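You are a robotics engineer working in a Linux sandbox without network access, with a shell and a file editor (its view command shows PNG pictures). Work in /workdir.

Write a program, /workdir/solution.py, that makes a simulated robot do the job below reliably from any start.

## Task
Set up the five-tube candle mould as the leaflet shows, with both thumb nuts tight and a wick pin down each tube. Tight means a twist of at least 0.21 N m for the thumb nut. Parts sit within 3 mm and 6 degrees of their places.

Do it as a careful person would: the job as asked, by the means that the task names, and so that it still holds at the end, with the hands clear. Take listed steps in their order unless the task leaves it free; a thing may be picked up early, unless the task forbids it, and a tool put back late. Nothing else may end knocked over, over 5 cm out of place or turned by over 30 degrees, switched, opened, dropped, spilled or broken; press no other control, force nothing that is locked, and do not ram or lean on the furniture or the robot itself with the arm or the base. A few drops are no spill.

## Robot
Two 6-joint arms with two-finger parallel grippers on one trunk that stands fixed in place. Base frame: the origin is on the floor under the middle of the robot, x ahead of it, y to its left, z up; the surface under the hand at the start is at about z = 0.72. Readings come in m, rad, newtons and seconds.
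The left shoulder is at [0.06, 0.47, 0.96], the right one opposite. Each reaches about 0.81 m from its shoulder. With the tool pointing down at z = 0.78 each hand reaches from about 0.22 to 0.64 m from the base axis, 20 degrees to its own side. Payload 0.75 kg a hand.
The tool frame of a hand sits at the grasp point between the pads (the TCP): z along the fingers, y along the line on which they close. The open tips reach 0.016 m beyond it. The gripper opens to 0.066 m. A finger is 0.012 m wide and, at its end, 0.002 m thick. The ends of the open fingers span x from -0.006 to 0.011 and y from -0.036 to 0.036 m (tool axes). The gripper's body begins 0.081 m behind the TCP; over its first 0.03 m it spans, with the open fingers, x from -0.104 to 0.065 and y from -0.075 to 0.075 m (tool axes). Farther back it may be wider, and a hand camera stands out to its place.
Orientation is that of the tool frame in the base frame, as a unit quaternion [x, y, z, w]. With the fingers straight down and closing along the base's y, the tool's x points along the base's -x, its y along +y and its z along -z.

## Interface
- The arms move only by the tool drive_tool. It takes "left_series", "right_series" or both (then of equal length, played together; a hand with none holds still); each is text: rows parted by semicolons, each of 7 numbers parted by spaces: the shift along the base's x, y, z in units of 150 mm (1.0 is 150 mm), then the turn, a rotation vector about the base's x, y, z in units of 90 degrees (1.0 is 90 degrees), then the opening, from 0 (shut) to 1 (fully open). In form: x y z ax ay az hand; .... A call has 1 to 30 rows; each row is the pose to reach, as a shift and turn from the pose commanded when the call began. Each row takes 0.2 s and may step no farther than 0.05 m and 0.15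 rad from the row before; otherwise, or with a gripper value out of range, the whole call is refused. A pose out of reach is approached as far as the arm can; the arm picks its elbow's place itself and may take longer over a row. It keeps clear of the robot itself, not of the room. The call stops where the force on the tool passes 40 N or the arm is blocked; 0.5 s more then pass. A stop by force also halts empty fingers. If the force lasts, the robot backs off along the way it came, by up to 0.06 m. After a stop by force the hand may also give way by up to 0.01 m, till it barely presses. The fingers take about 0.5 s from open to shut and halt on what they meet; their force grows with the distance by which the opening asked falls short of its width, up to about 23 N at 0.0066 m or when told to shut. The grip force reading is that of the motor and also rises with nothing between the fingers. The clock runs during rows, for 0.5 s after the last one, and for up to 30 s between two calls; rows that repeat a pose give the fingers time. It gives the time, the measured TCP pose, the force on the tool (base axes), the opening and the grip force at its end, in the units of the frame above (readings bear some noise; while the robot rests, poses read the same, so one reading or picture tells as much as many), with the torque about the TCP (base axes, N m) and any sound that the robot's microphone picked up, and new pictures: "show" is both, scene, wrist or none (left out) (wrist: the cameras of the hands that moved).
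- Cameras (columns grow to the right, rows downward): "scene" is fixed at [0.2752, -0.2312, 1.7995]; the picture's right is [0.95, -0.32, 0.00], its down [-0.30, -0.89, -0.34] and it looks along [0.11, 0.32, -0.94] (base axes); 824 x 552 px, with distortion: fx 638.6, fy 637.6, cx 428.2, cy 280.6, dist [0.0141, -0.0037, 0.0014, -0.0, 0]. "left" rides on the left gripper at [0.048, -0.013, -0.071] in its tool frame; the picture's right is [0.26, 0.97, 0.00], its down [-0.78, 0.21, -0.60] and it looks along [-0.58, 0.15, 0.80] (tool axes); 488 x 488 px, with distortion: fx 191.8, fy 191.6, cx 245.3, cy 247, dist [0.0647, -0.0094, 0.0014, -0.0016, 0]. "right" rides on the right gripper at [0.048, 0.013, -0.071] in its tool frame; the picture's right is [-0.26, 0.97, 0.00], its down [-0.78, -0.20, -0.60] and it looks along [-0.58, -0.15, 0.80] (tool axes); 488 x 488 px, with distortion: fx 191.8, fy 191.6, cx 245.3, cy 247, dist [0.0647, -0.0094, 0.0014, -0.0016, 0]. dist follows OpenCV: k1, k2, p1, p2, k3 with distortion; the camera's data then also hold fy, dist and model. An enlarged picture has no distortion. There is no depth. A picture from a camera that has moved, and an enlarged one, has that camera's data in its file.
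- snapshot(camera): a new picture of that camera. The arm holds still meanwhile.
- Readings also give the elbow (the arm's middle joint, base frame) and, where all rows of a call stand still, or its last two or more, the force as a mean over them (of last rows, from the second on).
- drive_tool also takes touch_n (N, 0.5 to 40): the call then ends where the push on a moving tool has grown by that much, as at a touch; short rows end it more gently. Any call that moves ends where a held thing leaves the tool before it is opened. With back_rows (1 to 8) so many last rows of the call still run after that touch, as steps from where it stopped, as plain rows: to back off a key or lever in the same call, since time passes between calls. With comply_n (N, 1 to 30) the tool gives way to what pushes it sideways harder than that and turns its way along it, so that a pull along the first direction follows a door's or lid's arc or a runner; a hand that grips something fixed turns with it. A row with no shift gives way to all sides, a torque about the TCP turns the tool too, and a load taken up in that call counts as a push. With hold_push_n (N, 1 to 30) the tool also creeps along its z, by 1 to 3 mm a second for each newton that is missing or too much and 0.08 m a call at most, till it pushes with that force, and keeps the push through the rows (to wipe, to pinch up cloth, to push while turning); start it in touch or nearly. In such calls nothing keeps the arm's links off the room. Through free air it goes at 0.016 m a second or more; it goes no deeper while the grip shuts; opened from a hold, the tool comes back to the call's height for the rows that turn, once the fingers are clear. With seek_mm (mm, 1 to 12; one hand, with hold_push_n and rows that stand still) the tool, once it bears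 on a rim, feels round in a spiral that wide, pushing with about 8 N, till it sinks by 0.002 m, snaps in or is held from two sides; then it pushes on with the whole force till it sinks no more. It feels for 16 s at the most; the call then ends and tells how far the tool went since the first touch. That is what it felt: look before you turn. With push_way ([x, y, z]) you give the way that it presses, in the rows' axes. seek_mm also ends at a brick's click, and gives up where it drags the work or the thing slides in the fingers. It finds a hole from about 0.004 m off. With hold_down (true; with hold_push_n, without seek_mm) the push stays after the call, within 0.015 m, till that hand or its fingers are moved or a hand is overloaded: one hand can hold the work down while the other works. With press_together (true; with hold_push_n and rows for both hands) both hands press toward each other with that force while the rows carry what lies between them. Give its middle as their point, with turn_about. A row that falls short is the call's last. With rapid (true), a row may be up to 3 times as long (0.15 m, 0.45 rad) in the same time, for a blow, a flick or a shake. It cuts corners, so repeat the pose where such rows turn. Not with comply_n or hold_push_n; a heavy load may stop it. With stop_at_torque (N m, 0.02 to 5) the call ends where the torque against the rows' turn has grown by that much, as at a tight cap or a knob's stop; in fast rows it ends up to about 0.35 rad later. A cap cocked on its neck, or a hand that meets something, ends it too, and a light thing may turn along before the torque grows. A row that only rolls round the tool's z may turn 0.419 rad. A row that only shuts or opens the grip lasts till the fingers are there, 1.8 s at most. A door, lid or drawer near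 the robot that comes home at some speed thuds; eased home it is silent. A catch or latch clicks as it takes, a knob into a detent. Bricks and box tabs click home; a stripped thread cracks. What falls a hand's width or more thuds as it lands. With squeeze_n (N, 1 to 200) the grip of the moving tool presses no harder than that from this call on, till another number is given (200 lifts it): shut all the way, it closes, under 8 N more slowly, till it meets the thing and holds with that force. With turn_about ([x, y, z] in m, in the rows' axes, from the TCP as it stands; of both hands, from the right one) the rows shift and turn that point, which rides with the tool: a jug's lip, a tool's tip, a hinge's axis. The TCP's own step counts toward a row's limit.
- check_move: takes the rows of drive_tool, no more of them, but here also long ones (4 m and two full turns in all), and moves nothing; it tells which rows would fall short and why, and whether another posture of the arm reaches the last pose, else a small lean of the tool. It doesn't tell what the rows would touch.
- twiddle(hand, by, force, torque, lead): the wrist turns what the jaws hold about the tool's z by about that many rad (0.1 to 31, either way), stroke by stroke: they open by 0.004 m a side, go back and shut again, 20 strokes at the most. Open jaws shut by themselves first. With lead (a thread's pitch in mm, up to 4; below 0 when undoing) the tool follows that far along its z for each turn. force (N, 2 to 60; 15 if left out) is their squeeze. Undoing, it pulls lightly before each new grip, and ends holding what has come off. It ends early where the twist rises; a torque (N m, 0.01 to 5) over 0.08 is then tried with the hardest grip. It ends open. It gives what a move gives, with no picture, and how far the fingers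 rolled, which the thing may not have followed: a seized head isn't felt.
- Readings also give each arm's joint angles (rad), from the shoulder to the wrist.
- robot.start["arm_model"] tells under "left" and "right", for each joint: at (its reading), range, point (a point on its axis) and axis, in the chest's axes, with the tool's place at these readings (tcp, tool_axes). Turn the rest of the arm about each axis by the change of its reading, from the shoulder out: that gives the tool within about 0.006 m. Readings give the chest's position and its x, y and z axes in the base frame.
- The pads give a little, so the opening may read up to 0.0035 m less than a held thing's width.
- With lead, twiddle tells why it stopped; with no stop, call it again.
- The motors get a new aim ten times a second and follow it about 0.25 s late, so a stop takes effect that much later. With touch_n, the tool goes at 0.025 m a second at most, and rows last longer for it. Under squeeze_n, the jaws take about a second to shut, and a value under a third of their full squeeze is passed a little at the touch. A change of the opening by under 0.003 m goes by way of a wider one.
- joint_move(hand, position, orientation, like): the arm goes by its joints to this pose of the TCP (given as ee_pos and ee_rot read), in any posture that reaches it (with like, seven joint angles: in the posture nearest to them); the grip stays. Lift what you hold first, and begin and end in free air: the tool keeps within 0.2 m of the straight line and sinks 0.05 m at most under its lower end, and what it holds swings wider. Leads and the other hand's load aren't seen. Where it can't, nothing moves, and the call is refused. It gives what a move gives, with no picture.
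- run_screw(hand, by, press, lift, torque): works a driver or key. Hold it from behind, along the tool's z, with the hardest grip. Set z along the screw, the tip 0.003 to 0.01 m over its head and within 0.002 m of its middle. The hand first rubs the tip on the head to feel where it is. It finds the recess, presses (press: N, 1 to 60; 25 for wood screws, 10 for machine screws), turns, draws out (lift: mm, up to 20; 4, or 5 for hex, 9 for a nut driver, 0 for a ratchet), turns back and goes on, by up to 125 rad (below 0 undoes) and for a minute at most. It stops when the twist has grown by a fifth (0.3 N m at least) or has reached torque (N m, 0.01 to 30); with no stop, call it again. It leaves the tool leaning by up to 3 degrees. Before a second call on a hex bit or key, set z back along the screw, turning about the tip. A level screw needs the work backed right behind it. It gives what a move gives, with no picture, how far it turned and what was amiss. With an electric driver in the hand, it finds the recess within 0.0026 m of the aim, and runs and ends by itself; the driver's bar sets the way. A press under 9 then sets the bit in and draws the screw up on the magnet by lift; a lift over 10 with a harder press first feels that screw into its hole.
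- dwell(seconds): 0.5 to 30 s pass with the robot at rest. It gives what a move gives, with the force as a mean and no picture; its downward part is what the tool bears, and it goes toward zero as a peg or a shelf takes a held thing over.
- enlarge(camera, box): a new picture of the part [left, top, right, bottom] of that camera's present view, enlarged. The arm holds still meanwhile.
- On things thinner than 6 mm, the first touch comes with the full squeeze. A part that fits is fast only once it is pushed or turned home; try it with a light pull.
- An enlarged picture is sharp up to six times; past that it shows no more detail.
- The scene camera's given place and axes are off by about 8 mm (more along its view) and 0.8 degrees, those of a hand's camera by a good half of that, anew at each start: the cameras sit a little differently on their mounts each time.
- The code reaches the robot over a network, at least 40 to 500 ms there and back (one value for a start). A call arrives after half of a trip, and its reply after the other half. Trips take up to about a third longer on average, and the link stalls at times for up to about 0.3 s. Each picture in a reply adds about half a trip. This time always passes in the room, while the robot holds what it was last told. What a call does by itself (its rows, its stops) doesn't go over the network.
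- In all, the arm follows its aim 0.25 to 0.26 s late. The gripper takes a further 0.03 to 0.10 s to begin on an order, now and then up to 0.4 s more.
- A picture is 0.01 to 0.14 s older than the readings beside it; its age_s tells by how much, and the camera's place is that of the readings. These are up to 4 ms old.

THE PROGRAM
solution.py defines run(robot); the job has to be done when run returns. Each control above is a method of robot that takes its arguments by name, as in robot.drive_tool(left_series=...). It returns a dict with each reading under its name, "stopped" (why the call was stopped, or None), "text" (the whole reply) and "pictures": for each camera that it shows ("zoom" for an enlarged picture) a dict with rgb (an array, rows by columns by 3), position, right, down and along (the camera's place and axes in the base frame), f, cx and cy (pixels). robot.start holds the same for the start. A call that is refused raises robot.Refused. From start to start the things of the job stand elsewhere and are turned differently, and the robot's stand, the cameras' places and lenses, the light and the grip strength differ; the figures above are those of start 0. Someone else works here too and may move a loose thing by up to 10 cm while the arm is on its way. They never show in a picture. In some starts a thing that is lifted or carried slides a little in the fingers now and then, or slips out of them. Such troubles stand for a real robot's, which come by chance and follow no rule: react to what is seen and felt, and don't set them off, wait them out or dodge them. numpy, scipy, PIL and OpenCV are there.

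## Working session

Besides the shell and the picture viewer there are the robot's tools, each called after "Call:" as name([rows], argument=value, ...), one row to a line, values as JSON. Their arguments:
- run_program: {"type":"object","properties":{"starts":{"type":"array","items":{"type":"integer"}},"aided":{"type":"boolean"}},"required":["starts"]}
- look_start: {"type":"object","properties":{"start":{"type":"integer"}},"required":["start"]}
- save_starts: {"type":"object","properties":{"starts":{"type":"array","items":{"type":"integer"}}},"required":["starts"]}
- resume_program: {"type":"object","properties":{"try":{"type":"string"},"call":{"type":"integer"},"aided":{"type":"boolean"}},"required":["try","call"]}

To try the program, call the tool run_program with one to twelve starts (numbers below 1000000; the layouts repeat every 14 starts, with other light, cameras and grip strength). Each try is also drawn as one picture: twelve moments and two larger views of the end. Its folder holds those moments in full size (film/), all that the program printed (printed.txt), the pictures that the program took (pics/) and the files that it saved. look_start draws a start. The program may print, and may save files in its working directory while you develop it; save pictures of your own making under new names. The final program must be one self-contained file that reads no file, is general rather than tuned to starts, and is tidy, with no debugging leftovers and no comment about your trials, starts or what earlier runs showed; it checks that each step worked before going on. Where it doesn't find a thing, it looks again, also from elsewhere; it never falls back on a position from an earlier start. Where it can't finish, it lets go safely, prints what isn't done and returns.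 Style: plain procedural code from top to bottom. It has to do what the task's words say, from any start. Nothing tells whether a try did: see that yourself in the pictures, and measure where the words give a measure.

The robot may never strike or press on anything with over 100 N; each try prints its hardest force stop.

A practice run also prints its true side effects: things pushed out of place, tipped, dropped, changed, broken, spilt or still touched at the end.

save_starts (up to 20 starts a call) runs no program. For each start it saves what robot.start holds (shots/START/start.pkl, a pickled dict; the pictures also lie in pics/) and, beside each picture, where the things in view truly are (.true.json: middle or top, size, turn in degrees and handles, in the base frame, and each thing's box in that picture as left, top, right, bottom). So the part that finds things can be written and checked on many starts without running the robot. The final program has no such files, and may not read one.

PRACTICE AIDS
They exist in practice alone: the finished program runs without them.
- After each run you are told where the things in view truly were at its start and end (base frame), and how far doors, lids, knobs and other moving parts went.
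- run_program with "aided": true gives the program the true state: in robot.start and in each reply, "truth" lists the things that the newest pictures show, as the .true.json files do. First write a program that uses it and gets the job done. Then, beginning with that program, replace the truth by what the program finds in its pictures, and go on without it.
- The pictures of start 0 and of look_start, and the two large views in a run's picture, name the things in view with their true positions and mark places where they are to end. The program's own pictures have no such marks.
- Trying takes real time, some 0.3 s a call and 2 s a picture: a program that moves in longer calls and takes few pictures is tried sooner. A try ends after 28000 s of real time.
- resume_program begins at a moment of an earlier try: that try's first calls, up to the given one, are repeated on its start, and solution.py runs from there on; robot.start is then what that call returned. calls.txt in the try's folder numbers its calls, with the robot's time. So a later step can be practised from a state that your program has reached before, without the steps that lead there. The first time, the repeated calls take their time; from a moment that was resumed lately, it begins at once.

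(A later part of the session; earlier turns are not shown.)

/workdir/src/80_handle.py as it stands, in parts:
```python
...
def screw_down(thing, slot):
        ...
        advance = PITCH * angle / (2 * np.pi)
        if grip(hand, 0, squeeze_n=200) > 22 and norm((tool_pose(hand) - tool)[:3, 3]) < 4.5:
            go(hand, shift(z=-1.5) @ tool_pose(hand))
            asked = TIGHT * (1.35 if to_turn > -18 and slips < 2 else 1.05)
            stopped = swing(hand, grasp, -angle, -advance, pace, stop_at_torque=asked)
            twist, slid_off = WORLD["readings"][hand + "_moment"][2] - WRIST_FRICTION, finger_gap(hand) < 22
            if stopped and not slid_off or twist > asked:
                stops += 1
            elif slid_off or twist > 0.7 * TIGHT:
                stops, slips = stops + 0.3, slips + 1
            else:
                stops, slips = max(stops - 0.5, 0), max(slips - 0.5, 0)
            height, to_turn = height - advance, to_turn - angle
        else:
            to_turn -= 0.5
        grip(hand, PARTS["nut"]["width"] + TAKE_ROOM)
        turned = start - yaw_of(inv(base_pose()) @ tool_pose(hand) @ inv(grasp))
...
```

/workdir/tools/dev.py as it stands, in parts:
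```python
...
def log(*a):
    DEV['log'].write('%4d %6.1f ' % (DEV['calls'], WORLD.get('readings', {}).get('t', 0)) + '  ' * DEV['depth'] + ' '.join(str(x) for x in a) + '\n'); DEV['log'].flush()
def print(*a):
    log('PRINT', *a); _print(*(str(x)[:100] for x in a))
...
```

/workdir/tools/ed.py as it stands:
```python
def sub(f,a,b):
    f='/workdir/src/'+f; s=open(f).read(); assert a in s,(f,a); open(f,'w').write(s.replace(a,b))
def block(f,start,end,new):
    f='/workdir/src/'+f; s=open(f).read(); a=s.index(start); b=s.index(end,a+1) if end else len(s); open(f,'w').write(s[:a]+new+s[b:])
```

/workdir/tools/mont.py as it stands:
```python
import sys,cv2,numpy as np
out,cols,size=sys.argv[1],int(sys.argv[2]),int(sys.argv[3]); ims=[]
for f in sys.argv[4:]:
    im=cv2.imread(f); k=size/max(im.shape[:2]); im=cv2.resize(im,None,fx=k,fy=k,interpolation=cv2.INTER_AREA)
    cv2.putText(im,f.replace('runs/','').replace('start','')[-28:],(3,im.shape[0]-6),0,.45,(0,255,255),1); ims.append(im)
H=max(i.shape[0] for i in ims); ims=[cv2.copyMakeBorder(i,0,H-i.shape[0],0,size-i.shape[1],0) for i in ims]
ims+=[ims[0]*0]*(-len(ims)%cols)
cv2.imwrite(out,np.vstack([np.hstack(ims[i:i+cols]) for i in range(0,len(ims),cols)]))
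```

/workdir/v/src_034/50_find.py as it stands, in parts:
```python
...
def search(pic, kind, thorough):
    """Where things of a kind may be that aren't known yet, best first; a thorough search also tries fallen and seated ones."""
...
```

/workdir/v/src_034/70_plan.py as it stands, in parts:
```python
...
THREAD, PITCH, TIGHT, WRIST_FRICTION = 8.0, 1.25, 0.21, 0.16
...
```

```bash
cd /workdir; grep -n -i "nut" src/10_core.py src/20_shapes.py; sed -n 1,60p src/70_plan.py; python3 tools/mont.py /tmp/m.png 4 400 runs/035_start60/f114.jpg runs/035_start60/f116.jpg runs/035_start60/f118.jpg runs/035_start60/f120.jpg runs/035_start60/f122.jpg runs/035_start60/f124.jpg runs/035_start60/f113.jpg runs/035_start60/f123.jpg
```

```text
src/10_core.py:1:"""Set up the five-tube candle mould: seals, tubes, trough, wick bar, thumb nuts, wick pins.
src/20_shapes.py:89:    "nut": shape(
# ---------------------------------------------------------------- planning how to take and set a part
# For each part: where along the base it goes and at what height, how far it slides into its seat and how
# well it must be lined up for that, its width between the fingers, and the height at which the pads take it.

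PARTS = {
    "seal": {"slots": SOCKETS, "seat": 10, "depth": 7, "play": 0.5, "width": 26, "hold": 15.5},
    "tube": {"slots": SOCKETS, "seat": 28, "depth": 12, "play": 0.5, "width": 24, "hold": 62},
    "trough": {"slots": (0,), "seat": 102.6, "depth": 45.5, "play": 0.7, "width": 48, "hold": 11},
    "bar": {"slots": (0,), "seat": 112.6, "depth": 35.5, "play": 0.7, "width": 18, "hold": 17},
    "nut": {"slots": POSTS, "seat": 134.6, "depth": 5.5, "play": 0.5, "width": 27.5, "hold": 9.5},
    "pin": {"slots": SOCKETS, "seat": 28.6, "depth": 106, "play": 0.9, "width": 13, "hold": 116},
}
THREAD, PITCH, TIGHT, WRIST_FRICTION = 8.0, 1.25, 0.21, 0.16
PAD = np.array([3.0, 0.0, 10.0])
TAKE_ROOM, LEAVE_ROOM, NEAR_HOME = 14, 7, 3.2


def slot_pose(kind, slot):
    return base_pose() @ shift(slot, 0, PARTS[kind]["seat"])


def grasps(kind, centre=0):
    """Tool poses in the part's frame that take it, and how awkward each is. A pin's tip has to stay in view."""
    if COUNT[kind] == 1:
        rolls = range(-32, 33, 8) if kind == "bar" else range(-12, 13, 4)
        ways = [(x, 0, tilt, roll) for x in range(-80, 81, 20) for tilt in range(-42, 43, 7) for roll in rolls]
    else:
        tilts = range(-48, 7, 3) if kind == "pin" else range(-56, 57, 4)
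        ways = [(0, higher, tilt, 0) for tilt in tilts for higher in ((0, 9) if kind in ("seal", "tube") else (0,))]
    x, higher, tilt, roll = np.array(ways, float).T
    height = PARTS[kind]["hold"] + higher + np.abs(tilt) / 30 + np.abs(roll) / 4 * (kind == "trough")
    poses = shift(x, 0, height) @ turn("x", roll * DEG) @ turn("y", tilt * DEG) @ DOWN @ shift(*-PAD)
    return poses, ((np.abs(x) - abs(centre)) / (18 if kind == "bar" else 12)) ** 2 + higher + (tilt / 20) ** 2 + np.abs(roll) / 4


def spins(kind):
    return turn("z", np.arange(0, 360, 180 if COUNT[kind] == 1 else 10) * DEG)


def clearance(hand, tool, gap, things):
    """The gap between the hand or forearm at each tool pose and the things on the table."""
    pieces = hand_pieces(gap)
    solids, corners = [hull(piece) for piece in pieces], np.vstack(pieces)
    points = np.vstack([points_of(t["kind"], t["pose"]) for t in things])
    points = points[np.unique(points // 3, axis=0, return_index=True)[1]]
    points = points[points[:, 2] > WORLD["table"] + 5]
    tall = points[points[:, 2] > WORLD["table"] + 100]
    elbows, wrists, _ = links(hand, inverse(hand, tool))
    gaps = []
    for T, elbow, wrist in zip(tool, elbows[:, :3, 3], wrists[:, :3, 3]):
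        local = apply(inv(T), points)
        local = local[(np.abs(local - [-19, 0, -92]) < [105, 95, 128]).all(1)]
        gap = min((local @ s[:, :3].T + s[:, 3]).max(1).min(initial=20) for s in solids)
        along = np.clip((tall - wrist) @ (elbow - wrist) / norm(elbow - wrist) ** 2, 0, 1)
        forearm = norm(tall - wrist - np.outer(along, elbow - wrist), axis=1).min() - 45
        body = apply(T, corners[corners[:, 2] < -65]) - [0, 0, WORLD["table"]]
        leaflet = (max(LEAFLET_X, T[0, 3] + 20) + 0.7 * body[:, 2] - body[:, 0]).min()
        stand = (apply(T, corners)[:, ::2] - STAND_EDGE).max(1).min()
        gaps.append(min(gap, forearm, leaflet, stand, (body[:, 2].min() - 12) / 3))
    return np.array(gaps)
```

View /tmp/m.png

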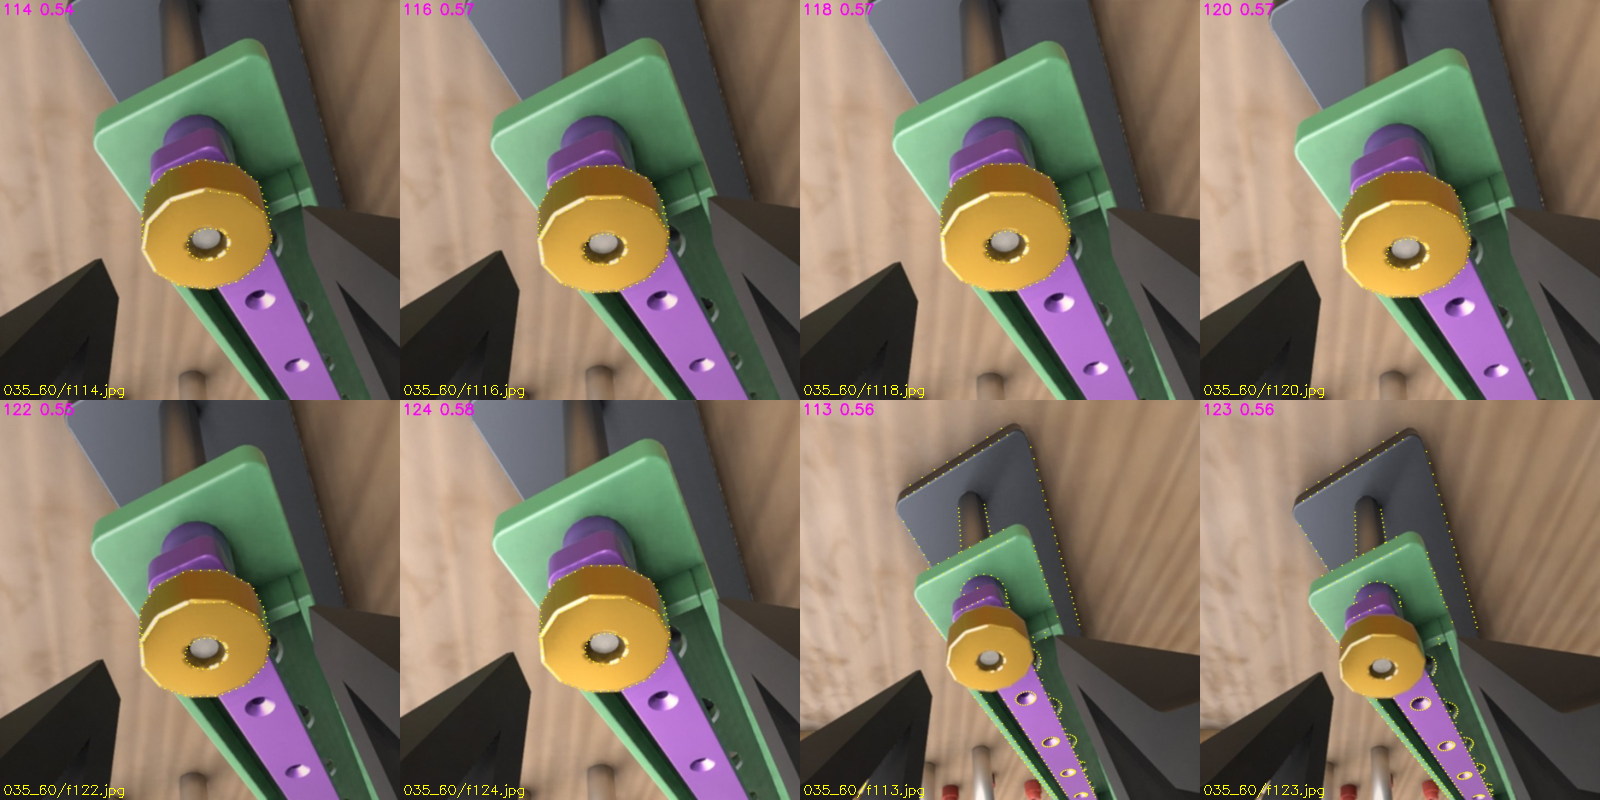

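```bash
cd /workdir; cat > tools/strokes3.py <<'E'
import sys,re,glob,numpy as np
for d in sorted(sum((glob.glob('/workdir/runs/%s*'%r) for r in sys.argv[1:]),[])):
    on=False;S=[];prev=None;head='';yaw=None
    def flush():
        if not S: return
        k=next((i for i,s in enumerate(S) if s[1] or s[0]>0.33 or s[2]<22),len(S))
        if S[0][5]<25 or ' 0 ' not in head: print(d[-11:].replace('start',''),head,'f%d n%d |'%(S[0][5],k),'  '.join('%s>%s'%(s[1] or '%.0f%s'%(100*s[0],'l'*(s[2]<22)),s[6]) for s in S[k:k+12]))
    for l in open(d+'/log.txt'):
        l=re.sub(' +',' ',l).replace('[ ','[')
        if '<plan_strokes' in l: flush();S=[];on=True;w=l.replace(')','').split();head='%s %s %.1f'%(l.split('(')[1][0],w[-3].split('/')[1],float(w[-2])-float(w[-1]))
        if 'STEP' in l or 'FINAL' in l or 'survey' in l: flush();S=[];on=False
        m=re.search(r'fit f\d+ score \S+ n (\d+) d \[(.*?)\]',l)
        if m and on and S and int(m.group(1))<150: S[-1][6]='%.0f'%float(m.group(2).split()[5])
        m=re.search(r'\. dr . \[(.*?)\] e \[(.*?)\] \[(.*?)\] F \[(.*?)\] Mz (\S+) g (\S+) f (\S+)(.*)',l)
        if m and on:
            if prev and float(prev.group(7))>10 and float(m.group(7))<5:
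                t=prev.group(8); e=np.array(prev.group(2).split(),float)
                S.append([float(prev.group(5)),'T' if 'torque' in t else 'L' if 'held' in t else '?' if 'stopped' in t else '',float(prev.group(6)),np.hypot(*e[:2]),float(prev.group(3).split()[2]),float(prev.group(7)),'?'])
            prev=m
    flush()
E
python3 tools/strokes3.py 021 023 028 034 035; sed -n 85,95p src/20_shapes.py; grep -n "def hand_pieces" -A22 src/*.py
```

```text
021_55 r 4 2.8 f33 n10 | 31l>?
021_55 r 4 2.8 f33 n3 | 
021_55 r 4 2.8 f34 n1 | 38>-2  T>-2  T>-2  39>-3  T>-3
021_56 r 32 1.9 f33 n19 | T>-3  T>-4  T>-4
021_60 r 12 3.0 f21 n13 | 38>-4  L>-7  T>-7  T>-8  T>-8
021_60 l 0 4.9 f21 n9 | T>4  T>-0  T>6
021_63 r 0 4.9 f22 n11 | T>15  T>12  T>12
021_63 l 0 4.9 f22 n9 | T>2  T>2  T>0
023_69 l 0 4.9 f19 n9 | 36>-1  T>-3  T>-2  T>-3
023_69 r 16 2.4 f20 n17 | T>2  40>2  T>1  T>0
023_70 r 32 1.6 f33 n24 | T>-4  T>-7  21>-8  48>2  65>2  L>2  L>2  L>?
023_70 r 36 1.4 f25 n0 | L>1  L>1  T>0  57>1  46>0  57>-0  T>-0  T>-1  56>-0  52>-1  36>-2  T>-1
023_70 r 40 1.0 f33 n3 | 35>-8  13>-8  7>-8  T>-8  25>-8  28>-8  11>-8  T>-11  32>-10  35>-10  23>-10  L>-12
023_70 r 40 1.0 f33 n3 | T>14  T>14  40>14  39>14  29>10  T>14  T>13
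023_74 r 16 2.4 f33 n16 | T>-4  T>-5  L>-5  T>-5
28_101 r 0 4.9 f24 n8 | T>-2  T>18  T>18
28_101 l 0 4.9 f24 n10 | T>-5  T>-6  T>4
28_108 r 0 4.9 f24 n8 | T>-7  T>-11  T>-6
28_108 l 0 4.9 f24 n9 | T>2  T>5  T>4
28_109 r 0 4.9 f23 n7 | 37>-4  T>-2  T>16  T>-2
28_109 l 0 4.9 f23 n10 | 36>-2  T>-4  T>-3  T>-3
028_88 r 16 2.4 f26 n16 | T>-7  45>11  T>13
028_98 r 32 1.6 f33 n23 | 36>-1  L>3  T>3  26>2  53>7
028_99 r 0 4.9 f23 n8 | T>-7  T>-6  T>12
028_99 l 0 4.9 f24 n8 | T>1  T>4  T>6
34_110 r 0 4.9 f20 n7 | 39>-9  T>13  27>12  T>12  T>9
34_110 l 0 4.9 f20 n8 | T>4  T>9  T>8
34_111 r 16 2.4 f33 n16 | 0l>5  T>3  44>1  7>2  46>0
34_112 r 32 1.6 f33 n24 | 42>6  T>8  T>3  T>8
34_114 l 0 4.9 f21 n7 | 54>1  T>1  T>-3
34_114 l 0 4.9 f20 n7 | 39>8  T>5  32>3  T>3  T>3
34_115 l 4 4.9 f33 n9 | T>5  T>-3  T>-3
34_116 r 16 2.4 f21 n17 | L>-3  33>-4  35>-4  28>-5  34>-6  32>-6  29>-6  L>-7  36>-8  35>-8  L>?
34_116 l 16 2.4 f16 n0 | L>?
34_116 l 20 2.3 f16 n0 | L>-10  T>-11  9>-11  T>-12
34_116 l 0 4.9 f21 n8 | T>7  T>5  T>4
35_111 r 16 2.4 f33 n16 | L>8  51>7  45>6
35_116 r 16 2.4 f20 n16 | L>-7  L>-7  31>-10  L>-10  L>-10  L>-11  L>-11
035_60 r 16 2.4 f21 n16 | L>4  T>4  13l>3  11l>3  7l>2
035_69 r 16 2.4 f20 n15 | 46>5  32>1  42>-0  T>-0
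035_70 r 32 1.6 f33 n24 | L>-9  60>-7  T>-9
035_98 r 32 1.6 f32 n24 | L>5  56>4  45>3
        + [ring(x, 0.3, 8.95, 20) for x in POSTS] + [ring(x, 0, 4.2, 16) for x in POSTS]
        + [ring(x, 14, 2.2, 12) for x in SOCKETS] + [rectangle(131.6, 8.76, 22, 4, 50, 5), rectangle(132, 9, 14.9, 4, 24, 2)],
        [(x, 1, 13, 8.95, 4) for x in POSTS],
        [slab(-131.7, 131.7, -8.7, 8.7, 14, 22, 2)] + [cone(x, 0, 15, 8.9, 8.9) for x in POSTS]),
    "nut": shape(
        [ring(0, 14, 4.4, 24), dodecagon(14, 13.6), dodecagon(4.3, 14), ring(0, 0, 4.4, 16), ring(0, 0, 7, 24)],
        [(0, 5, 13, 13.8, 4)],
        [cone(0, 4, 14, 13.4, 13.4), cone(0, 0, 5, 7, 7)]),
    "pin": shape(
        [ring(0, 123, 5.2, 16), ring(0, 121.8, 6.4, 24), ring(0, 107.3, 6.3, 24), ring(0, 1, 1.35, 40)],
        [(0, 108, 121, 6.4, 8), (0, 24, 106, 1.4, 20), (0, 2, 24, 1.4, 14)],
src/20_shapes.py:118:def hand_pieces(gap):
src/20_shapes.py-119-    """Corners of the convex pieces of a hand in its tool frame: four of the fingers, then the body."""
src/20_shapes.py-120-    pieces = []
src/20_shapes.py-121-    for s in (1, -1):
src/20_shapes.py-122-        tip = [(x, s * (gap / 2 + y), 16) for x in (-4, 9) for y in (0, 2.5)]
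src/20_shapes.py-123-        waist = [(x, s * (gap / 2 + y), -32) for x in (-22, 20) for y in (2, 25)]
src/20_shapes.py-124-        root = [(x, s * (gap / 2 + y), z) for x in (-28, 28) for y in (3, 27) for z in (-45, -62)]
src/20_shapes.py-125-        pieces += [tip + waist, waist + root]
src/20_shapes.py-126-    return pieces + [box_corners(-23, 23, 75, -100, -70), box_corners(-36, 36, 75, -106, -96),
src/20_shapes.py-127-                     box_corners(44, 66, 26, -112, -70), box_corners(-104, -55, 23, -130, -81),
src/20_shapes.py-128-                     box_corners(-55, 44, 32, -200, -100)]
src/20_shapes.py-129-
src/20_shapes.py-130-
src/20_shapes.py-131-def fingertips(gap):
src/20_shapes.py-132-    """The outline of the fingertips as their own camera sees it."""
src/20_shapes.py-133-    edges = []
src/20_shapes.py-134-    for s in (1, -1):
src/20_shapes.py-135-        outer, back, corner, heel, inner = ((x, s * (gap / 2 + y), z) for x, y, z in (
src/20_shapes.py-136-            (8.25, 1.75, 16), (13.4, 13.3, -10), (8.25, -0.1, 16), (-1.65, -0.1, 16), (-10.8, 2.45, -10)))
src/20_shapes.py-137-        edges += [segment(outer, back, 20), segment(corner, heel, 10), segment(heel, inner, 20)]
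src/20_shapes.py-138-    return shape(edges, [], [])
src/20_shapes.py-139-
src/20_shapes.py-140-
```

```bash
cd /workdir; python3 - <<'E'
exec(open('/workdir/tools/ed.py').read())
sub('80_handle.py','twist > 0.7 * TIGHT','twist > 0.5 * TIGHT')
E
grep -n "PRINT\|STEP\|STOCK\|TRUE pin guide\|thud" runs/035_start110/log.txt | cut -c1-220; ls runs/035_start110/o*.jpg
```

```text
52:  62  103.1   STOCK gone new missing []
54:  62  103.1 STEP trough
134: 103  191.1 STEP bar
145: 109  226.8 PRINT Setback the bar is not where it was
152: 121  235.4   STOCK gone new missing ['bar']
177: 123  257.3     STOCK gone new bar@[649.  13. 720.]/0 missing []
178: 123  257.3 STEP bar
205: 138  310.7 PRINT Setback the bar has left the fingers
212: 150  317.3   STOCK gone new missing ['bar']
217: 152  336.0     STOCK gone new missing ['bar']
221: 154  339.8     STOCK gone new missing ['bar']
238: 156  344.4     STOCK gone new missing ['bar']
244: 158  350.2     STOCK gone new missing ['bar']
259: 160  354.8     STOCK gone new missing ['bar']
268: 163  367.1     STOCK gone new missing ['bar']
279: 165  371.6     STOCK gone new missing ['bar']
286: 168  384.2     STOCK gone new missing ['bar']
296: 170  389.1     STOCK gone new missing ['bar']
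304: 172  395.0     STOCK gone new missing ['bar']
312: 175  402.9     STOCK gone new missing ['bar']
318: 177  409.6     STOCK gone new missing ['bar']
325: 180  421.7     STOCK gone new missing ['bar']
334: 183  432.2     STOCK gone new missing ['bar']
340: 185  437.3     STOCK gone new missing ['bar']
341: 185  437.3 STEP bar
342: 185  437.3 PRINT Setback no bar is in sight
348: 196  443.4   STOCK gone new missing ['bar']
367: 198  460.5     STOCK gone new missing ['bar']
371: 200  466.2     STOCK gone new missing ['bar']
375: 202  470.1     STOCK gone new missing ['bar']
392: 204  474.6     STOCK gone new missing ['bar']
407: 206  480.0     STOCK gone new missing ['bar']
415: 208  485.1     STOCK gone new missing ['bar']
432: 211  494.3     STOCK gone new missing ['bar']
440: 214  506.1     STOCK gone new missing ['bar']
448: 217  516.4     STOCK gone new missing ['bar']
456: 219  521.9     STOCK gone new missing ['bar']
467: 222  533.8     STOCK gone new missing ['bar']
473: 224  538.5     STOCK gone new missing ['bar']
479: 226  544.5     STOCK gone new missing ['bar']
488: 229  557.2     STOCK gone new missing ['bar']
494: 231  562.0     STOCK gone new missing ['bar']
500: 233  567.9     STOCK gone new missing ['bar']
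501: 233  567.9 STEP bar
502: 233  567.9 PRINT Setback no bar is in sight
508: 244  576.2   STOCK gone new missing ['bar']
527: 246  592.7     STOCK gone new missing ['bar']
531: 248  597.8     STOCK gone new missing ['bar']
535: 250  601.5     STOCK gone new missing ['bar']
552: 252  605.6     STOCK gone new missing ['bar']
567: 254  610.5     STOCK gone new missing ['bar']
575: 256  615.4     STOCK gone new missing ['bar']
592: 259  624.6     STOCK gone new missing ['bar']
600: 262  636.2     STOCK gone new missing ['bar']
608: 265  646.4     STOCK gone new missing ['bar']
616: 267  651.9     STOCK gone new missing ['bar']
627: 270  663.7     STOCK gone new missing ['bar']
633: 272  668.4     STOCK gone new missing ['bar']
639: 274  674.2     STOCK gone new missing ['bar']
648: 277  686.6     STOCK gone new missing ['bar']
653: 279  691.1     STOCK gone new missing ['bar']
659: 281  697.0     STOCK gone new missing ['bar']
660: 281  697.0 STEP bar
661: 281  697.0 PRINT Setback no bar is in sight
667: 292  705.3   STOCK gone new missing ['bar']
672: 294  722.9     STOCK gone new missing ['bar']
676: 296  726.6     STOCK gone new missing ['bar']
693: 298  730.8     STOCK gone new missing ['bar']
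700: 300  736.5     STOCK gone new missing ['bar']
715: 302  741.0     STOCK gone new missing ['bar']
724: 305  753.2     STOCK gone new missing ['bar']
736: 307  757.7     STOCK gone new missing ['bar']
745: 310  770.3     STOCK gone new missing ['bar']
755: 312  775.6     STOCK gone new missing ['bar']
763: 314  781.4     STOCK gone new missing ['bar']
771: 317  789.5     STOCK gone new missing ['bar']
777: 319  796.1     STOCK gone new missing ['bar']
784: 322  808.1     STOCK gone new missing ['bar']
792: 325  818.6     STOCK gone new missing ['bar']
798: 327  823.5     STOCK gone new missing ['bar']
799: 327  823.5 STEP bar
800: 327  823.5 PRINT Setback no bar is in sight
806: 338  829.5   STOCK gone new missing ['bar']
825: 340  845.8     STOCK gone new missing ['bar']
829: 342  851.0     STOCK gone new missing ['bar']
833: 344  854.7     STOCK gone new missing ['bar']
849: 346  859.1     STOCK gone new missing ['bar']
864: 348  864.0     STOCK gone new missing ['bar']
872: 350  869.1     STOCK gone new missing ['bar']
889: 353  878.3     STOCK gone new missing ['bar']
897: 356  890.1     STOCK gone new missing ['bar']
905: 359  900.6     STOCK gone new missing ['bar']
913: 361  906.2     STOCK gone new missing ['bar']
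924: 364  918.3     STOCK gone new missing ['bar']
930: 366  923.3     STOCK gone new missing ['bar']
936: 368  929.4     STOCK gone new missing ['bar']
945: 371  942.0     STOCK gone new missing ['bar']
950: 373  947.0     STOCK gone new missing ['bar']
956: 375  952.9     STOCK gone new missing ['bar']
runs/035_start110/o0062.jpg
runs/035_start110/o0121.jpg
runs/035_start110/o0150.jpg
runs/035_start110/o0196.jpg
runs/035_start110/o0244.jpg
runs/035_start110/o0292.jpg
runs/035_start110/o0338.jpg
```

View /workdir/runs/035_start110/film.png

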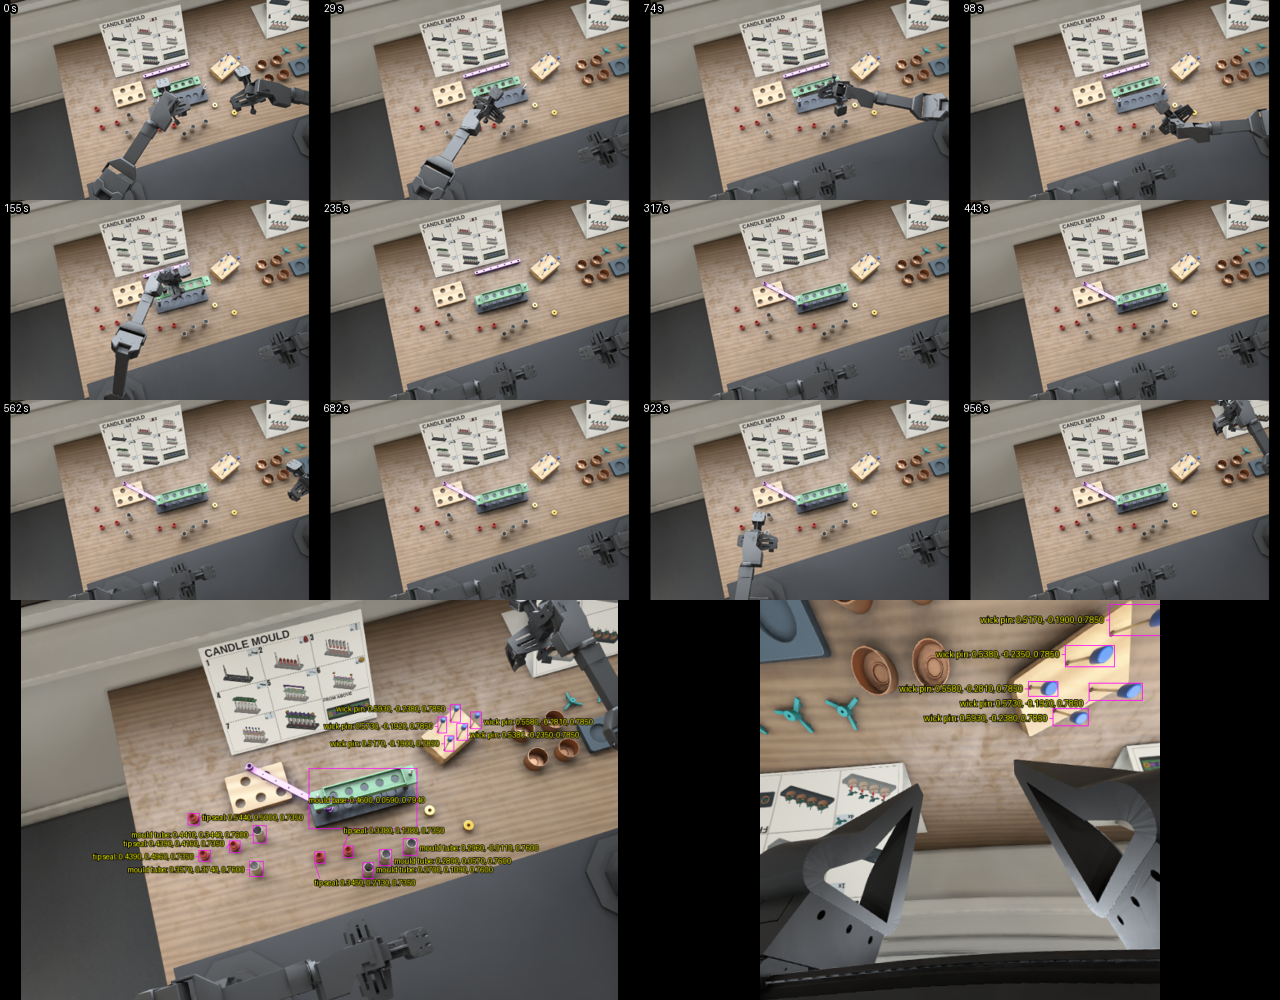

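```bash
cd /workdir; cat src/50_find.py
```

```text
# ---------------------------------------------------------------- finding things on the table

COUNT = {"base": 1, "trough": 1, "bar": 1, "rack": 1, "block": 1, "cup": 4, "seal": 5, "nut": 2, "tube": 5, "pin": 5}

# Range of hue (degrees) and of saturation by which a kind of thing is known.
COLOURS = {"base": (170, 300, 0.0, 0.6), "trough": (80, 175, 0.07, 1), "bar": (255, 335, 0.05, 1),
           "rack": (10, 70, 0.0, 1), "block": (10, 70, 0.0, 1), "cup": (0, 45, 0.0, 1), "seal": (335, 375, 0.4, 1),
           "pin": (195, 250, 0.2, 1), "nut": (34, 75, 0.0, 1), "tube": (0, 360, 0.0, 0.3)}

# The ways a thing can rest, upright first: its pose over a point of the table, the height of its clearest edges
# and, where it has fallen over, its holds: how far along, how high, and with the fingers turned how far from crosswise.
LYING, ON_SIDE, UPSIDE_DOWN = turn("y", 90 * DEG), turn("x", 90 * DEG), turn("x", 180 * DEG)
RESTS = {kind: [(np.eye(4), height, [])] for kind, height in (
    ("base", 16), ("trough", 22), ("bar", 22), ("rack", 20), ("block", 50), ("cup", 35), ("seal", 30), ("nut", 14),
    ("tube", 80))}
RESTS["pin"] = [(shift(z=4), 126, []),
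                (shift(-62, 0, 1) @ turn("y", 87 * DEG), 8, [(x, 6, 0) for x in (-20, -5, 10, 25)])]
RESTS["tube"] += [(shift(-40, 0, 12) @ LYING, 12, [(-32, 12, 0), (-20, 12, 0)])]
RESTS["seal"] += [(shift(-14, 0, 13) @ LYING, 13, [(-10, 13, 0)]),
                  (shift(z=30) @ UPSIDE_DOWN, 29, [(0, 27, yaw) for yaw in range(0, 180, 30)])]
RESTS["nut"] += [(shift(-9, 0, 13.8) @ LYING, 14, [(0, 14, 0)]),
                 (shift(z=14) @ UPSIDE_DOWN, 12, [(0, 8, yaw) for yaw in range(0, 180, 30)])]
RESTS["bar"] += [(shift(0, 18, 9) @ ON_SIDE, 15, [(x, z, 0) for x in range(-80, 81, 20) for z in (9, 14)]),
                 (shift(z=22) @ UPSIDE_DOWN, 8, [(x, 7, 0) for x in range(-80, 81, 20)]
                  + [(x, 18.5, yaw) for x in POSTS for yaw in (60, 90, 120)])]


def bed_of(thing):
    """The frame on the table over which a thing rests, x along it."""
    return thing["pose"] @ inv(RESTS[thing["kind"]][thing["rest"]][0])


def colour_mask(rgb, kind):
    low, high, pale, strong = COLOURS[kind]
    hue, saturation, value = cv2.split(cv2.cvtColor(rgb.astype("f4") / 255, cv2.COLOR_RGB2HSV))
    tinted = ((hue - low) % 360 <= high - low) & (saturation >= pale) & (saturation <= strong) & (value > 0.02)
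    washed_out = (value > 0.93) & (saturation < 0.1) & (kind in ("bar", "nut", "rack", "block"))
    return tinted | washed_out | (value < 0.6) & (saturation < 0.1) & (value > 0.02) & (kind == "base")


def coloured(kind, points):
    return points[:, 2] > (100 if kind == "pin" else -1)


def colour_share(pic, thing):
    """How much of a thing's area in the picture has its colour; of a pin, the head counts."""
    area, points = np.zeros(pic["rgb"].shape[:2], "u1"), points_of(thing["kind"], np.eye(4))
    points = apply(thing["pose"], points[coloured(thing["kind"], points)])
    cv2.fillConvexPoly(area, cv2.convexHull(project(pic, points).astype("i4")), 1)
    return (area & colour_mask(pic["rgb"], thing["kind"])).sum() / (area.sum() + 1)


def top_view(pic, z, step):
    """The picture laid onto a level plane (rows along x, columns along y), and the points of its pixels."""
    (x0, y0), (x1, y1) = pic.get("area", ((130, -600), (880, 680)))
    x, y = np.meshgrid(np.arange(x0, x1, step), np.arange(y0, y1, step), indexing="ij")
    points = np.dstack([x, y, np.full(x.shape, z)])
    pixel = norm(points[len(x) // 2].mean(0) - pic["pose"][:3, 3]) / pic["f"]
    smooth = cv2.GaussianBlur(pic["rgb"], (0, 0), max(0.3, 0.35 * step / pixel))
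    return cv2.remap(smooth, project(pic, points).astype("f4"), None, cv2.INTER_LINEAR), points


def template(kind, T, eye, step):
    """Kernels for the edge directions and the coloured area of a thing, as seen on the level plane through the origin."""
    form, local_eye = SHAPES[kind], apply(inv(T), eye)
    flatten = np.vstack([np.eye(2), -eye[:2] / eye[2]])
    edges = outline(form, local_eye)
    if lean_of(T) > 1:
        edges = edges[~hidden(edges[:, :3], local_eye, form["solids"], -0.15)]
        edges = edges[np.unique(apply(T, edges[:, :3]) @ flatten // 2, axis=0, return_index=True)[1]]
    else:
        edges = edges[np.abs(apply(T, edges[:, :3])[:, 2] - 4.25) < 9.75]
    cells = (apply(T, edges[:, :3]) @ flatten / step).round().astype("i4")
    half = np.abs(cells).max() + 1
    cells += half
    angles = 2 * np.arctan2(*(edges[:, 3:] @ T[:3, :3].T @ flatten).T[::-1])
    kernel = np.zeros((3, 2 * half + 1, 2 * half + 1), "f4")
    np.add.at(kernel[0], tuple(cells.T), np.cos(angles) / len(cells))
    np.add.at(kernel[1], tuple(cells.T), -np.sin(angles) / len(cells))
    cv2.fillConvexPoly(kernel[2], cv2.convexHull(cells[coloured(kind, edges), ::-1].copy()), 1)
    return kernel


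def changed_parts(pic):
    """A mask of where the scene camera's picture differs from the first one, with a margin."""
    first = WORLD.setdefault("first overview", pic)
    scale = pic["f"] / first["f"]
    before = cv2.warpAffine(first["rgb"], np.c_[np.eye(2) * scale, pic["centre"] - first["centre"] * scale], pic["rgb"].shape[1::-1])
    change = np.log((cv2.blur(pic["rgb"], (3, 3)) + np.float32(25)) / (cv2.blur(before, (3, 3)) + np.float32(25)))
    change = np.abs(change - cv2.blur(change, (121, 121))).max(2) > 0.16
    margin = int(20 * pic["f"] / norm((pic["pose"] - base_pose())[:3, 3]))
    return cv2.blur(change.astype("f4"), (2 * margin + 1,) * 2) > 0.005


def may_have_fallen(kind, pose):
    """Whether the scene camera has seen a change where a part would lie, or can't see that place of the work area."""
    pic = WORLD["overview"]
    pixels = project(pic, apply(pose, visible_edges(pic, SHAPES[kind], pose, THINGS)[:, :3])).astype(int)
    return pic["changed"][pixels[:, 1], pixels[:, 0]].mean() > 0.4 if len(pixels) > 20 else abs(pose[1, 3] - 45) < 525


def candidates(pic, kind, known, n, way=0):
    """The n likeliest poses of a thing that rests in the given way, by edges that no known thing explains."""
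    rest, height, _ = RESTS[kind][way]
    z, lying = WORLD["table"] + height, abs(rest[2, 2]) < 0.5
    step = 2.5 if COUNT[kind] == 1 else 1.5 if lying else 1.0
    view, points = top_view(pic, z, step)
    field = edge_directions(view, 0.7)
    for thing in known:
        edges = visible_edges(pic, SHAPES[thing["kind"]], thing["pose"])
        ends = np.stack([apply(thing["pose"], edges[:, :3] + s * edges[:, 3:]) for s in (-2, 2)], 1)
        cells = (onto_plane(pic, project(pic, ends), z) - points[0, 0])[..., 1::-1] / step
        cv2.polylines(field, list(cells.round().astype("i4")), False, (0, 0), 2)
    eye = pic["pose"][:3, 3] - points.mean((0, 1)) if way else np.array([0.01, 0.01, 1000.0])
    if lying or kind in ("rack", "block"):
        yaws = np.arange(0, 360, 4)
    else:
        yaws = np.arange(0, 180, 2) if COUNT[kind] == 1 else [0]
    colour = colour_mask(view, kind).astype("f4")
    best, best_yaw = np.full(colour.shape, -1, "f4"), np.zeros(colour.shape)
    for yaw in np.multiply(yaws, DEG):
        kernel = template(kind, shift(z=-height) @ turn("z", yaw) @ rest, eye, step)
        share = cv2.filter2D(colour, -1, kernel[2] / kernel[2].sum())
        votes = sum(cv2.filter2D(field[..., i], -1, kernel[i]) for i in (0, 1)) * np.minimum(0.3 + 1.4 * share, 1)
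        best_yaw[votes > best] = yaw
        best = np.maximum(best, votes)
    on_table = (points[..., 0] > STAND_EDGE[0] - 12) & (points[..., 0] < LEAFLET_X + 140)
    peaks = np.argwhere((best == maximum_filter(best, 15)) & (best > 0.25) & on_table)
    poses = [shift(*points[p][:2], WORLD["table"]) @ turn("z", best_yaw[p]) @ rest
             for p in sorted(map(tuple, peaks), key=lambda p: -best[p])[:100]]
    return [pose for pose in poses if not way or may_have_fallen(kind, pose)][:n]


def of_kind(kind):
    return [t for t in THINGS if t["kind"] == kind]


def loose(kind=None):
    return [t for t in THINGS if t["slot"] is None and kind in (None, t["kind"])]


def forget(thing):
    THINGS[:] = besides(thing)
    WORLD["lost"].append(thing)


def besides(thing):
    return [t for t in THINGS if t is not thing]


def base_pose():
    return of_kind("base")[0]["pose"]


def mould_shape():
    return merged([(t["kind"], t["seat"]) for t in THINGS if t["slot"] is not None])


def set_base(pose):
    for thing in THINGS:
        if thing["slot"] is not None:
            thing["pose"] = pose @ thing["seat"]


def middle_of(kind, pose):
    points = points_of(kind, pose)
    return (points.min(0) + points.max(0)) / 2


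def impossible(kind, pose):
    """Whether a thing at this pose would reach into the table or a known thing, be a drawing, or a pin on its tip."""
    points, (x, y, _) = points_of(kind, pose), middle_of(kind, pose)
    far_edge = LEAFLET_X + (0 if kind == "tube" and lean_of(pose) > 1 else 70)
    if kind in PARTS and x > far_edge and abs(y) < 260 or points[:, 2].min() < WORLD["table"] - 25:
        return True
    if kind == "pin":
        return lean_of(pose) < 0.5 and any(norm((t["pose"] - pose)[:2, 3]) > 75 for t in of_kind("block"))
    points = np.vstack([points, (points + points.mean(0)) / 2])
    for other in THINGS:
        if lean_of(pose) > 1 or {kind, other["kind"]} not in ({"tube", "rack"}, {"block", "pin"}):
            local = apply(inv(other["pose"]), points + 3 * UP)
            if any(((local @ s[:, :3].T + s[:, 3]).max(1) < -2).sum() > 3 for s in SHAPES[other["kind"]]["solids"]):
                return True
    return False


def rest_doubt(thing, across, up, pitch=2.0):
    """How far the pose of a resting thing may be off; pitch is for the length of a fallen one."""
    kind = thing["kind"]
    rest, height, _ = RESTS[kind][thing["rest"]]
    spin = 8 if kind == "nut" else 1.5
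    if thing["rest"]:
        roll = 0.3 if COUNT[kind] > 1 and abs(rest[2, 2]) < 0.5 else 2.0
        return spread(across, across, 2.5 * up, roll, pitch, spin + 0.5, inv(rest))
    lean = 2.0 if kind == "pin" else 0.4
    return spread(across, across, up, lean, lean, spin, shift(z=height * 0.85))


def seat_fit(pic, kind, slot, others):
    """The best fit of a part in its seat or on its way down there."""
    doubt = spread(1, 1, 1.5, 1.5, 1.5, 8 if kind == "nut" else 0.5, shift(z=PARTS[kind]["hold"]))
    heights = np.arange(0, min(PARTS[kind]["depth"] + THREAD, 40), 4)
    return max((fit([pic], SHAPES[kind], shift(z=height) @ slot_pose(kind, slot), doubt, others, 12) for height in heights),
               key=lambda found: found["score"])


def askew_fit(pic, kind, place):
    """The best fit of a small round part that is seen at a place, whichever way it points and on whatever it lies."""
    centre, ray = shift(*middle_of(kind, np.eye(4))), pic["pose"][:3, 3] - place
    poses = [shift(*place + ray * lift / ray[2]) @ turn("z", yaw * DEG) @ turn("y", pitch * DEG) @ inv(centre)
             for lift in (2, 18) for pitch in (20, 55, 90, 135) for yaw in range(0, 360, 40)]
    for size, keep in ((1, 6), (0.5, 2), (0.3, 1)):
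        fits = [fit([pic], SHAPES[kind], T, spread(6, 6, 6, 14, 14, 3, centre) * size ** 2, THINGS, 12) for T in poses]
        fits = sorted(fits, key=lambda found: -found["score"] * min(found["count"], 70))[:keep]
        poses = [found["pose"] for found in fits]
    lean = lean_of(poses[0])
    return dict(fits[0], kind=kind, slot=None, rest=int(lean > 55 * DEG) + int(lean > 135 * DEG), score=fits[0]["score"] - 0.05)


def search(pic, kind, thorough):
    """Where things of a kind may be that aren't known yet, best first; a thorough search also tries fallen and seated ones."""
    hits = []
    for way in range(len(RESTS[kind]) if thorough else 1):
        for pose in candidates(pic, kind, THINGS, 4 if thorough else COUNT[kind] + 7, way):
            thing = {"kind": kind, "pose": pose, "rest": way, "slot": None}
            found = fit([pic], SHAPES[kind], pose, rest_doubt(thing, 2, 1 if way else 2.5), THINGS, 8)
            if way and kind in ("pin", "bar", "trough") and found["score"] < 0.6:
                leaning = fit([pic], SHAPES[kind], pose, rest_doubt(thing, 9, 9, 12), THINGS, 100)
                found = leaning if leaning["score"] > found["score"] + 0.1 else found
            thing.update(found)
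            if not impossible(kind, thing["pose"]) and not (way and kind == "pin" and colour_share(pic, thing) < 0.2):
                hits.append(thing)
    for slot in open_slots(kind) if thorough else ():
        hits.append(dict(seat_fit(pic, kind, slot, THINGS), kind=kind, rest=0, slot=None))
    for pin in [t for t in WORLD["lost"] if t["kind"] == kind == "pin" and "home" in t and not t["rest"]][-1:]:
        for height in (20, 40):
            stuck = fit([pic], SHAPES[kind], shift(z=height) @ pin["home"], spread(1.5, 1.5, 6, 6, 6, 1), THINGS, 100)
            hits.append(dict(stuck, kind=kind, rest=0, slot=None))
    if "tool" in pic and kind in ("seal", "nut") and all(hit["score"] < 0.58 for hit in hits):
        hits = [hit for hit in hits if colour_share(pic, hit) > 0.25]
        for hit in sorted(hits, key=lambda hit: -hit["score"] * colour_share(pic, hit))[:1]:
            found = askew_fit(pic, kind, middle_of(kind, hit["pose"]))
            if colour_share(pic, found) > 0.5 and may_have_fallen(kind, found["pose"]):
                hits.append(found)
    hits = [hit for hit in hits if hit["count"] > max(24, (0.12 if hit["rest"] else 0.25) * len(SHAPES[kind]["edges"]))]
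    return sorted(hits, key=lambda hit: -hit["score"])


def least_score(thing):
    """The score from which a fit shows that a thing is there; lying down, the bright parts mirror the table."""
    return 0.38 if thing["rest"] and thing["kind"] in ("pin", "tube") else 0.48


def in_plain_view(pic, thing):
    form, pose = SHAPES[thing["kind"]], thing["pose"]
    return (in_frame(pic, project(pic, points_of(thing["kind"], pose))).all()
            and len(visible_edges(pic, form, pose, besides(thing))) > 0.4 * len(form["edges"]))


def take_stock(pic):
    """Check the loose things and bare seals that the picture should show, and search it for what is missing.

    A part that has been lost may have fallen over, so only a hand's camera is trusted to find it again.
    """
    for seal in of_kind("seal"):
        if seal["slot"] in open_slots("tube") and "tool" not in pic and in_plain_view(pic, seal):
            if seat_fit(pic, "seal", seal["slot"], besides(seal))["score"] < 0.45:
                forget(seal)
    for thing in loose():
        if in_plain_view(pic, thing) and all(ARM[hand]["held"] is not thing for hand in HANDS):
            found = fit([pic], SHAPES[thing["kind"]], thing["pose"], rest_doubt(thing, 2.5, 1.5), besides(thing), 8)
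            thing["pose"] = found["pose"]
            if found["score"] < least_score(thing) - 0.15 * ("tool" in pic):
                forget(thing)
    for kind, count in COUNT.items():
        close = "tool" in pic and kind in PARTS
        if len(of_kind(kind)) < count and (close or not any(t["kind"] == kind in PARTS for t in WORLD["lost"])):
            for hit in search(pic, kind, close):
                apart = [norm(middle_of(kind, hit["pose"]) - middle_of(kind, t["pose"])) for t in of_kind(kind)]
                if hit["score"] > least_score(hit) and len(apart) < count and min(apart, default=99) > 20:
                    THINGS.append(dict(hit, eye=pic["pose"][:3, 3]))


def find_mould(pic):
    form, pose = mould_shape(), base_pose()
    doubt = spread(4, 4, 0.3, 0.05, 0.05, 1.5)
    fits = [fit([pic], form, pose, doubt, loose())]
    if fits[0]["score"] < 0.4:
        for T in candidates(pic, "base", loose(), 4):
            fits.append(fit([pic], form, T @ turn("z", np.pi * round(yaw_of(inv(T) @ pose) / np.pi)), doubt, loose()))
    found = max(fits, key=lambda f: f["score"])
    if found["score"] >= 0.4:
        set_base(upright(found["pose"]))


def table_points():
    x, y = np.meshgrid(np.arange(190, 780, 15), np.arange(-480, 570, 15))
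    return np.c_[x.ravel(), y.ravel(), np.full(x.size, WORLD["table"] + 20)]


def overview():
    for hand in HANDS:
        park(hand)
        if ARM[hand]["held"]:
            ARM[hand]["held"]["pose"] = tool_pose(hand) @ ARM[hand]["held"]["in_hand"]
    WORLD["overview"] = mosaic("scene", table_points(), 3)
    return WORLD["overview"]


def nearest_hand(pose):
    return min(HANDS, key=lambda hand: norm(pose[:2, 3] - ARM[hand]["shoulder"][:2]))


def hover(hand, place):
    """Bring the hand's camera high over a place on the table, but not over the robot's stand, which would hide it."""
    place = np.array([max(place[0], STAND_EDGE[0] + 35), place[1]])
    outward = np.arctan2(*(place - ARM[hand]["shoulder"][:2])[::-1])
    tools = shift(*place, WORLD["table"]) @ turn("z", outward) @ turn("y", np.arange(0, -60, -5) * DEG) @ DOWN
    tools = raised(tools @ shift(40, 0, -270), FULL_GAP)
    park(HANDS[hand == "left"])
    rise(hand)
    ARM[hand]["gap"] = FULL_GAP
    travel(hand, tools[np.minimum(joint_room(hand, inverse(hand, tools)), 0.1).argmax()])


def look_closer(place, reach=170):
    """Take stock of the table round a place with the camera of the nearer hand."""
    hand = nearest_hand(shift(*place))
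    hover(hand, place)
    take_stock(dict(look_at(hand, place, reach), area=(place[:2] - 1.5 * reach, place[:2] + 1.5 * reach)))


def missing():
    return [kind for kind in PARTS if len(of_kind(kind)) < COUNT[kind]]


def survey():
    """Find out how things stand; what the scene camera misses or only suspects is sought with the hands' cameras."""
    pic = overview()
    pic["changed"] = changed_parts(pic)
    find_mould(pic)
    take_stock(pic)
    if any(ARM[hand]["held"] for hand in HANDS):
        return
    suspects = [hit for kind in missing() for hit in search(pic, kind, True)[:3] if hit["score"] > 0.25]
    mistaken = [middle_of(t["kind"], t["pose"]) for t in WORLD["lost"] if t["rest"]]
    suspects.sort(key=lambda hit: sum(norm(middle_of(hit["kind"], hit["pose"]) - place) < 40 for place in mistaken))
    suspects += [t for t in WORLD["lost"] if t["kind"] in missing()][-2:] + of_kind("base")
    places = [(middle_of(t["kind"], t["pose"]), 45 + np.ptp(SHAPES[t["kind"]]["edges"], axis=0).max() / 2) for t in suspects]
    grid = [np.array([x, y, WORLD["table"]]) for x in (300, 470, 640) for y in (-380, -130, 130, 380)]
    for place, reach in places + [(p, 170) for p in sorted(grid, key=lambda p: norm(p - places[0][0]))]:
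        if missing():
            look_closer(place, reach)
```

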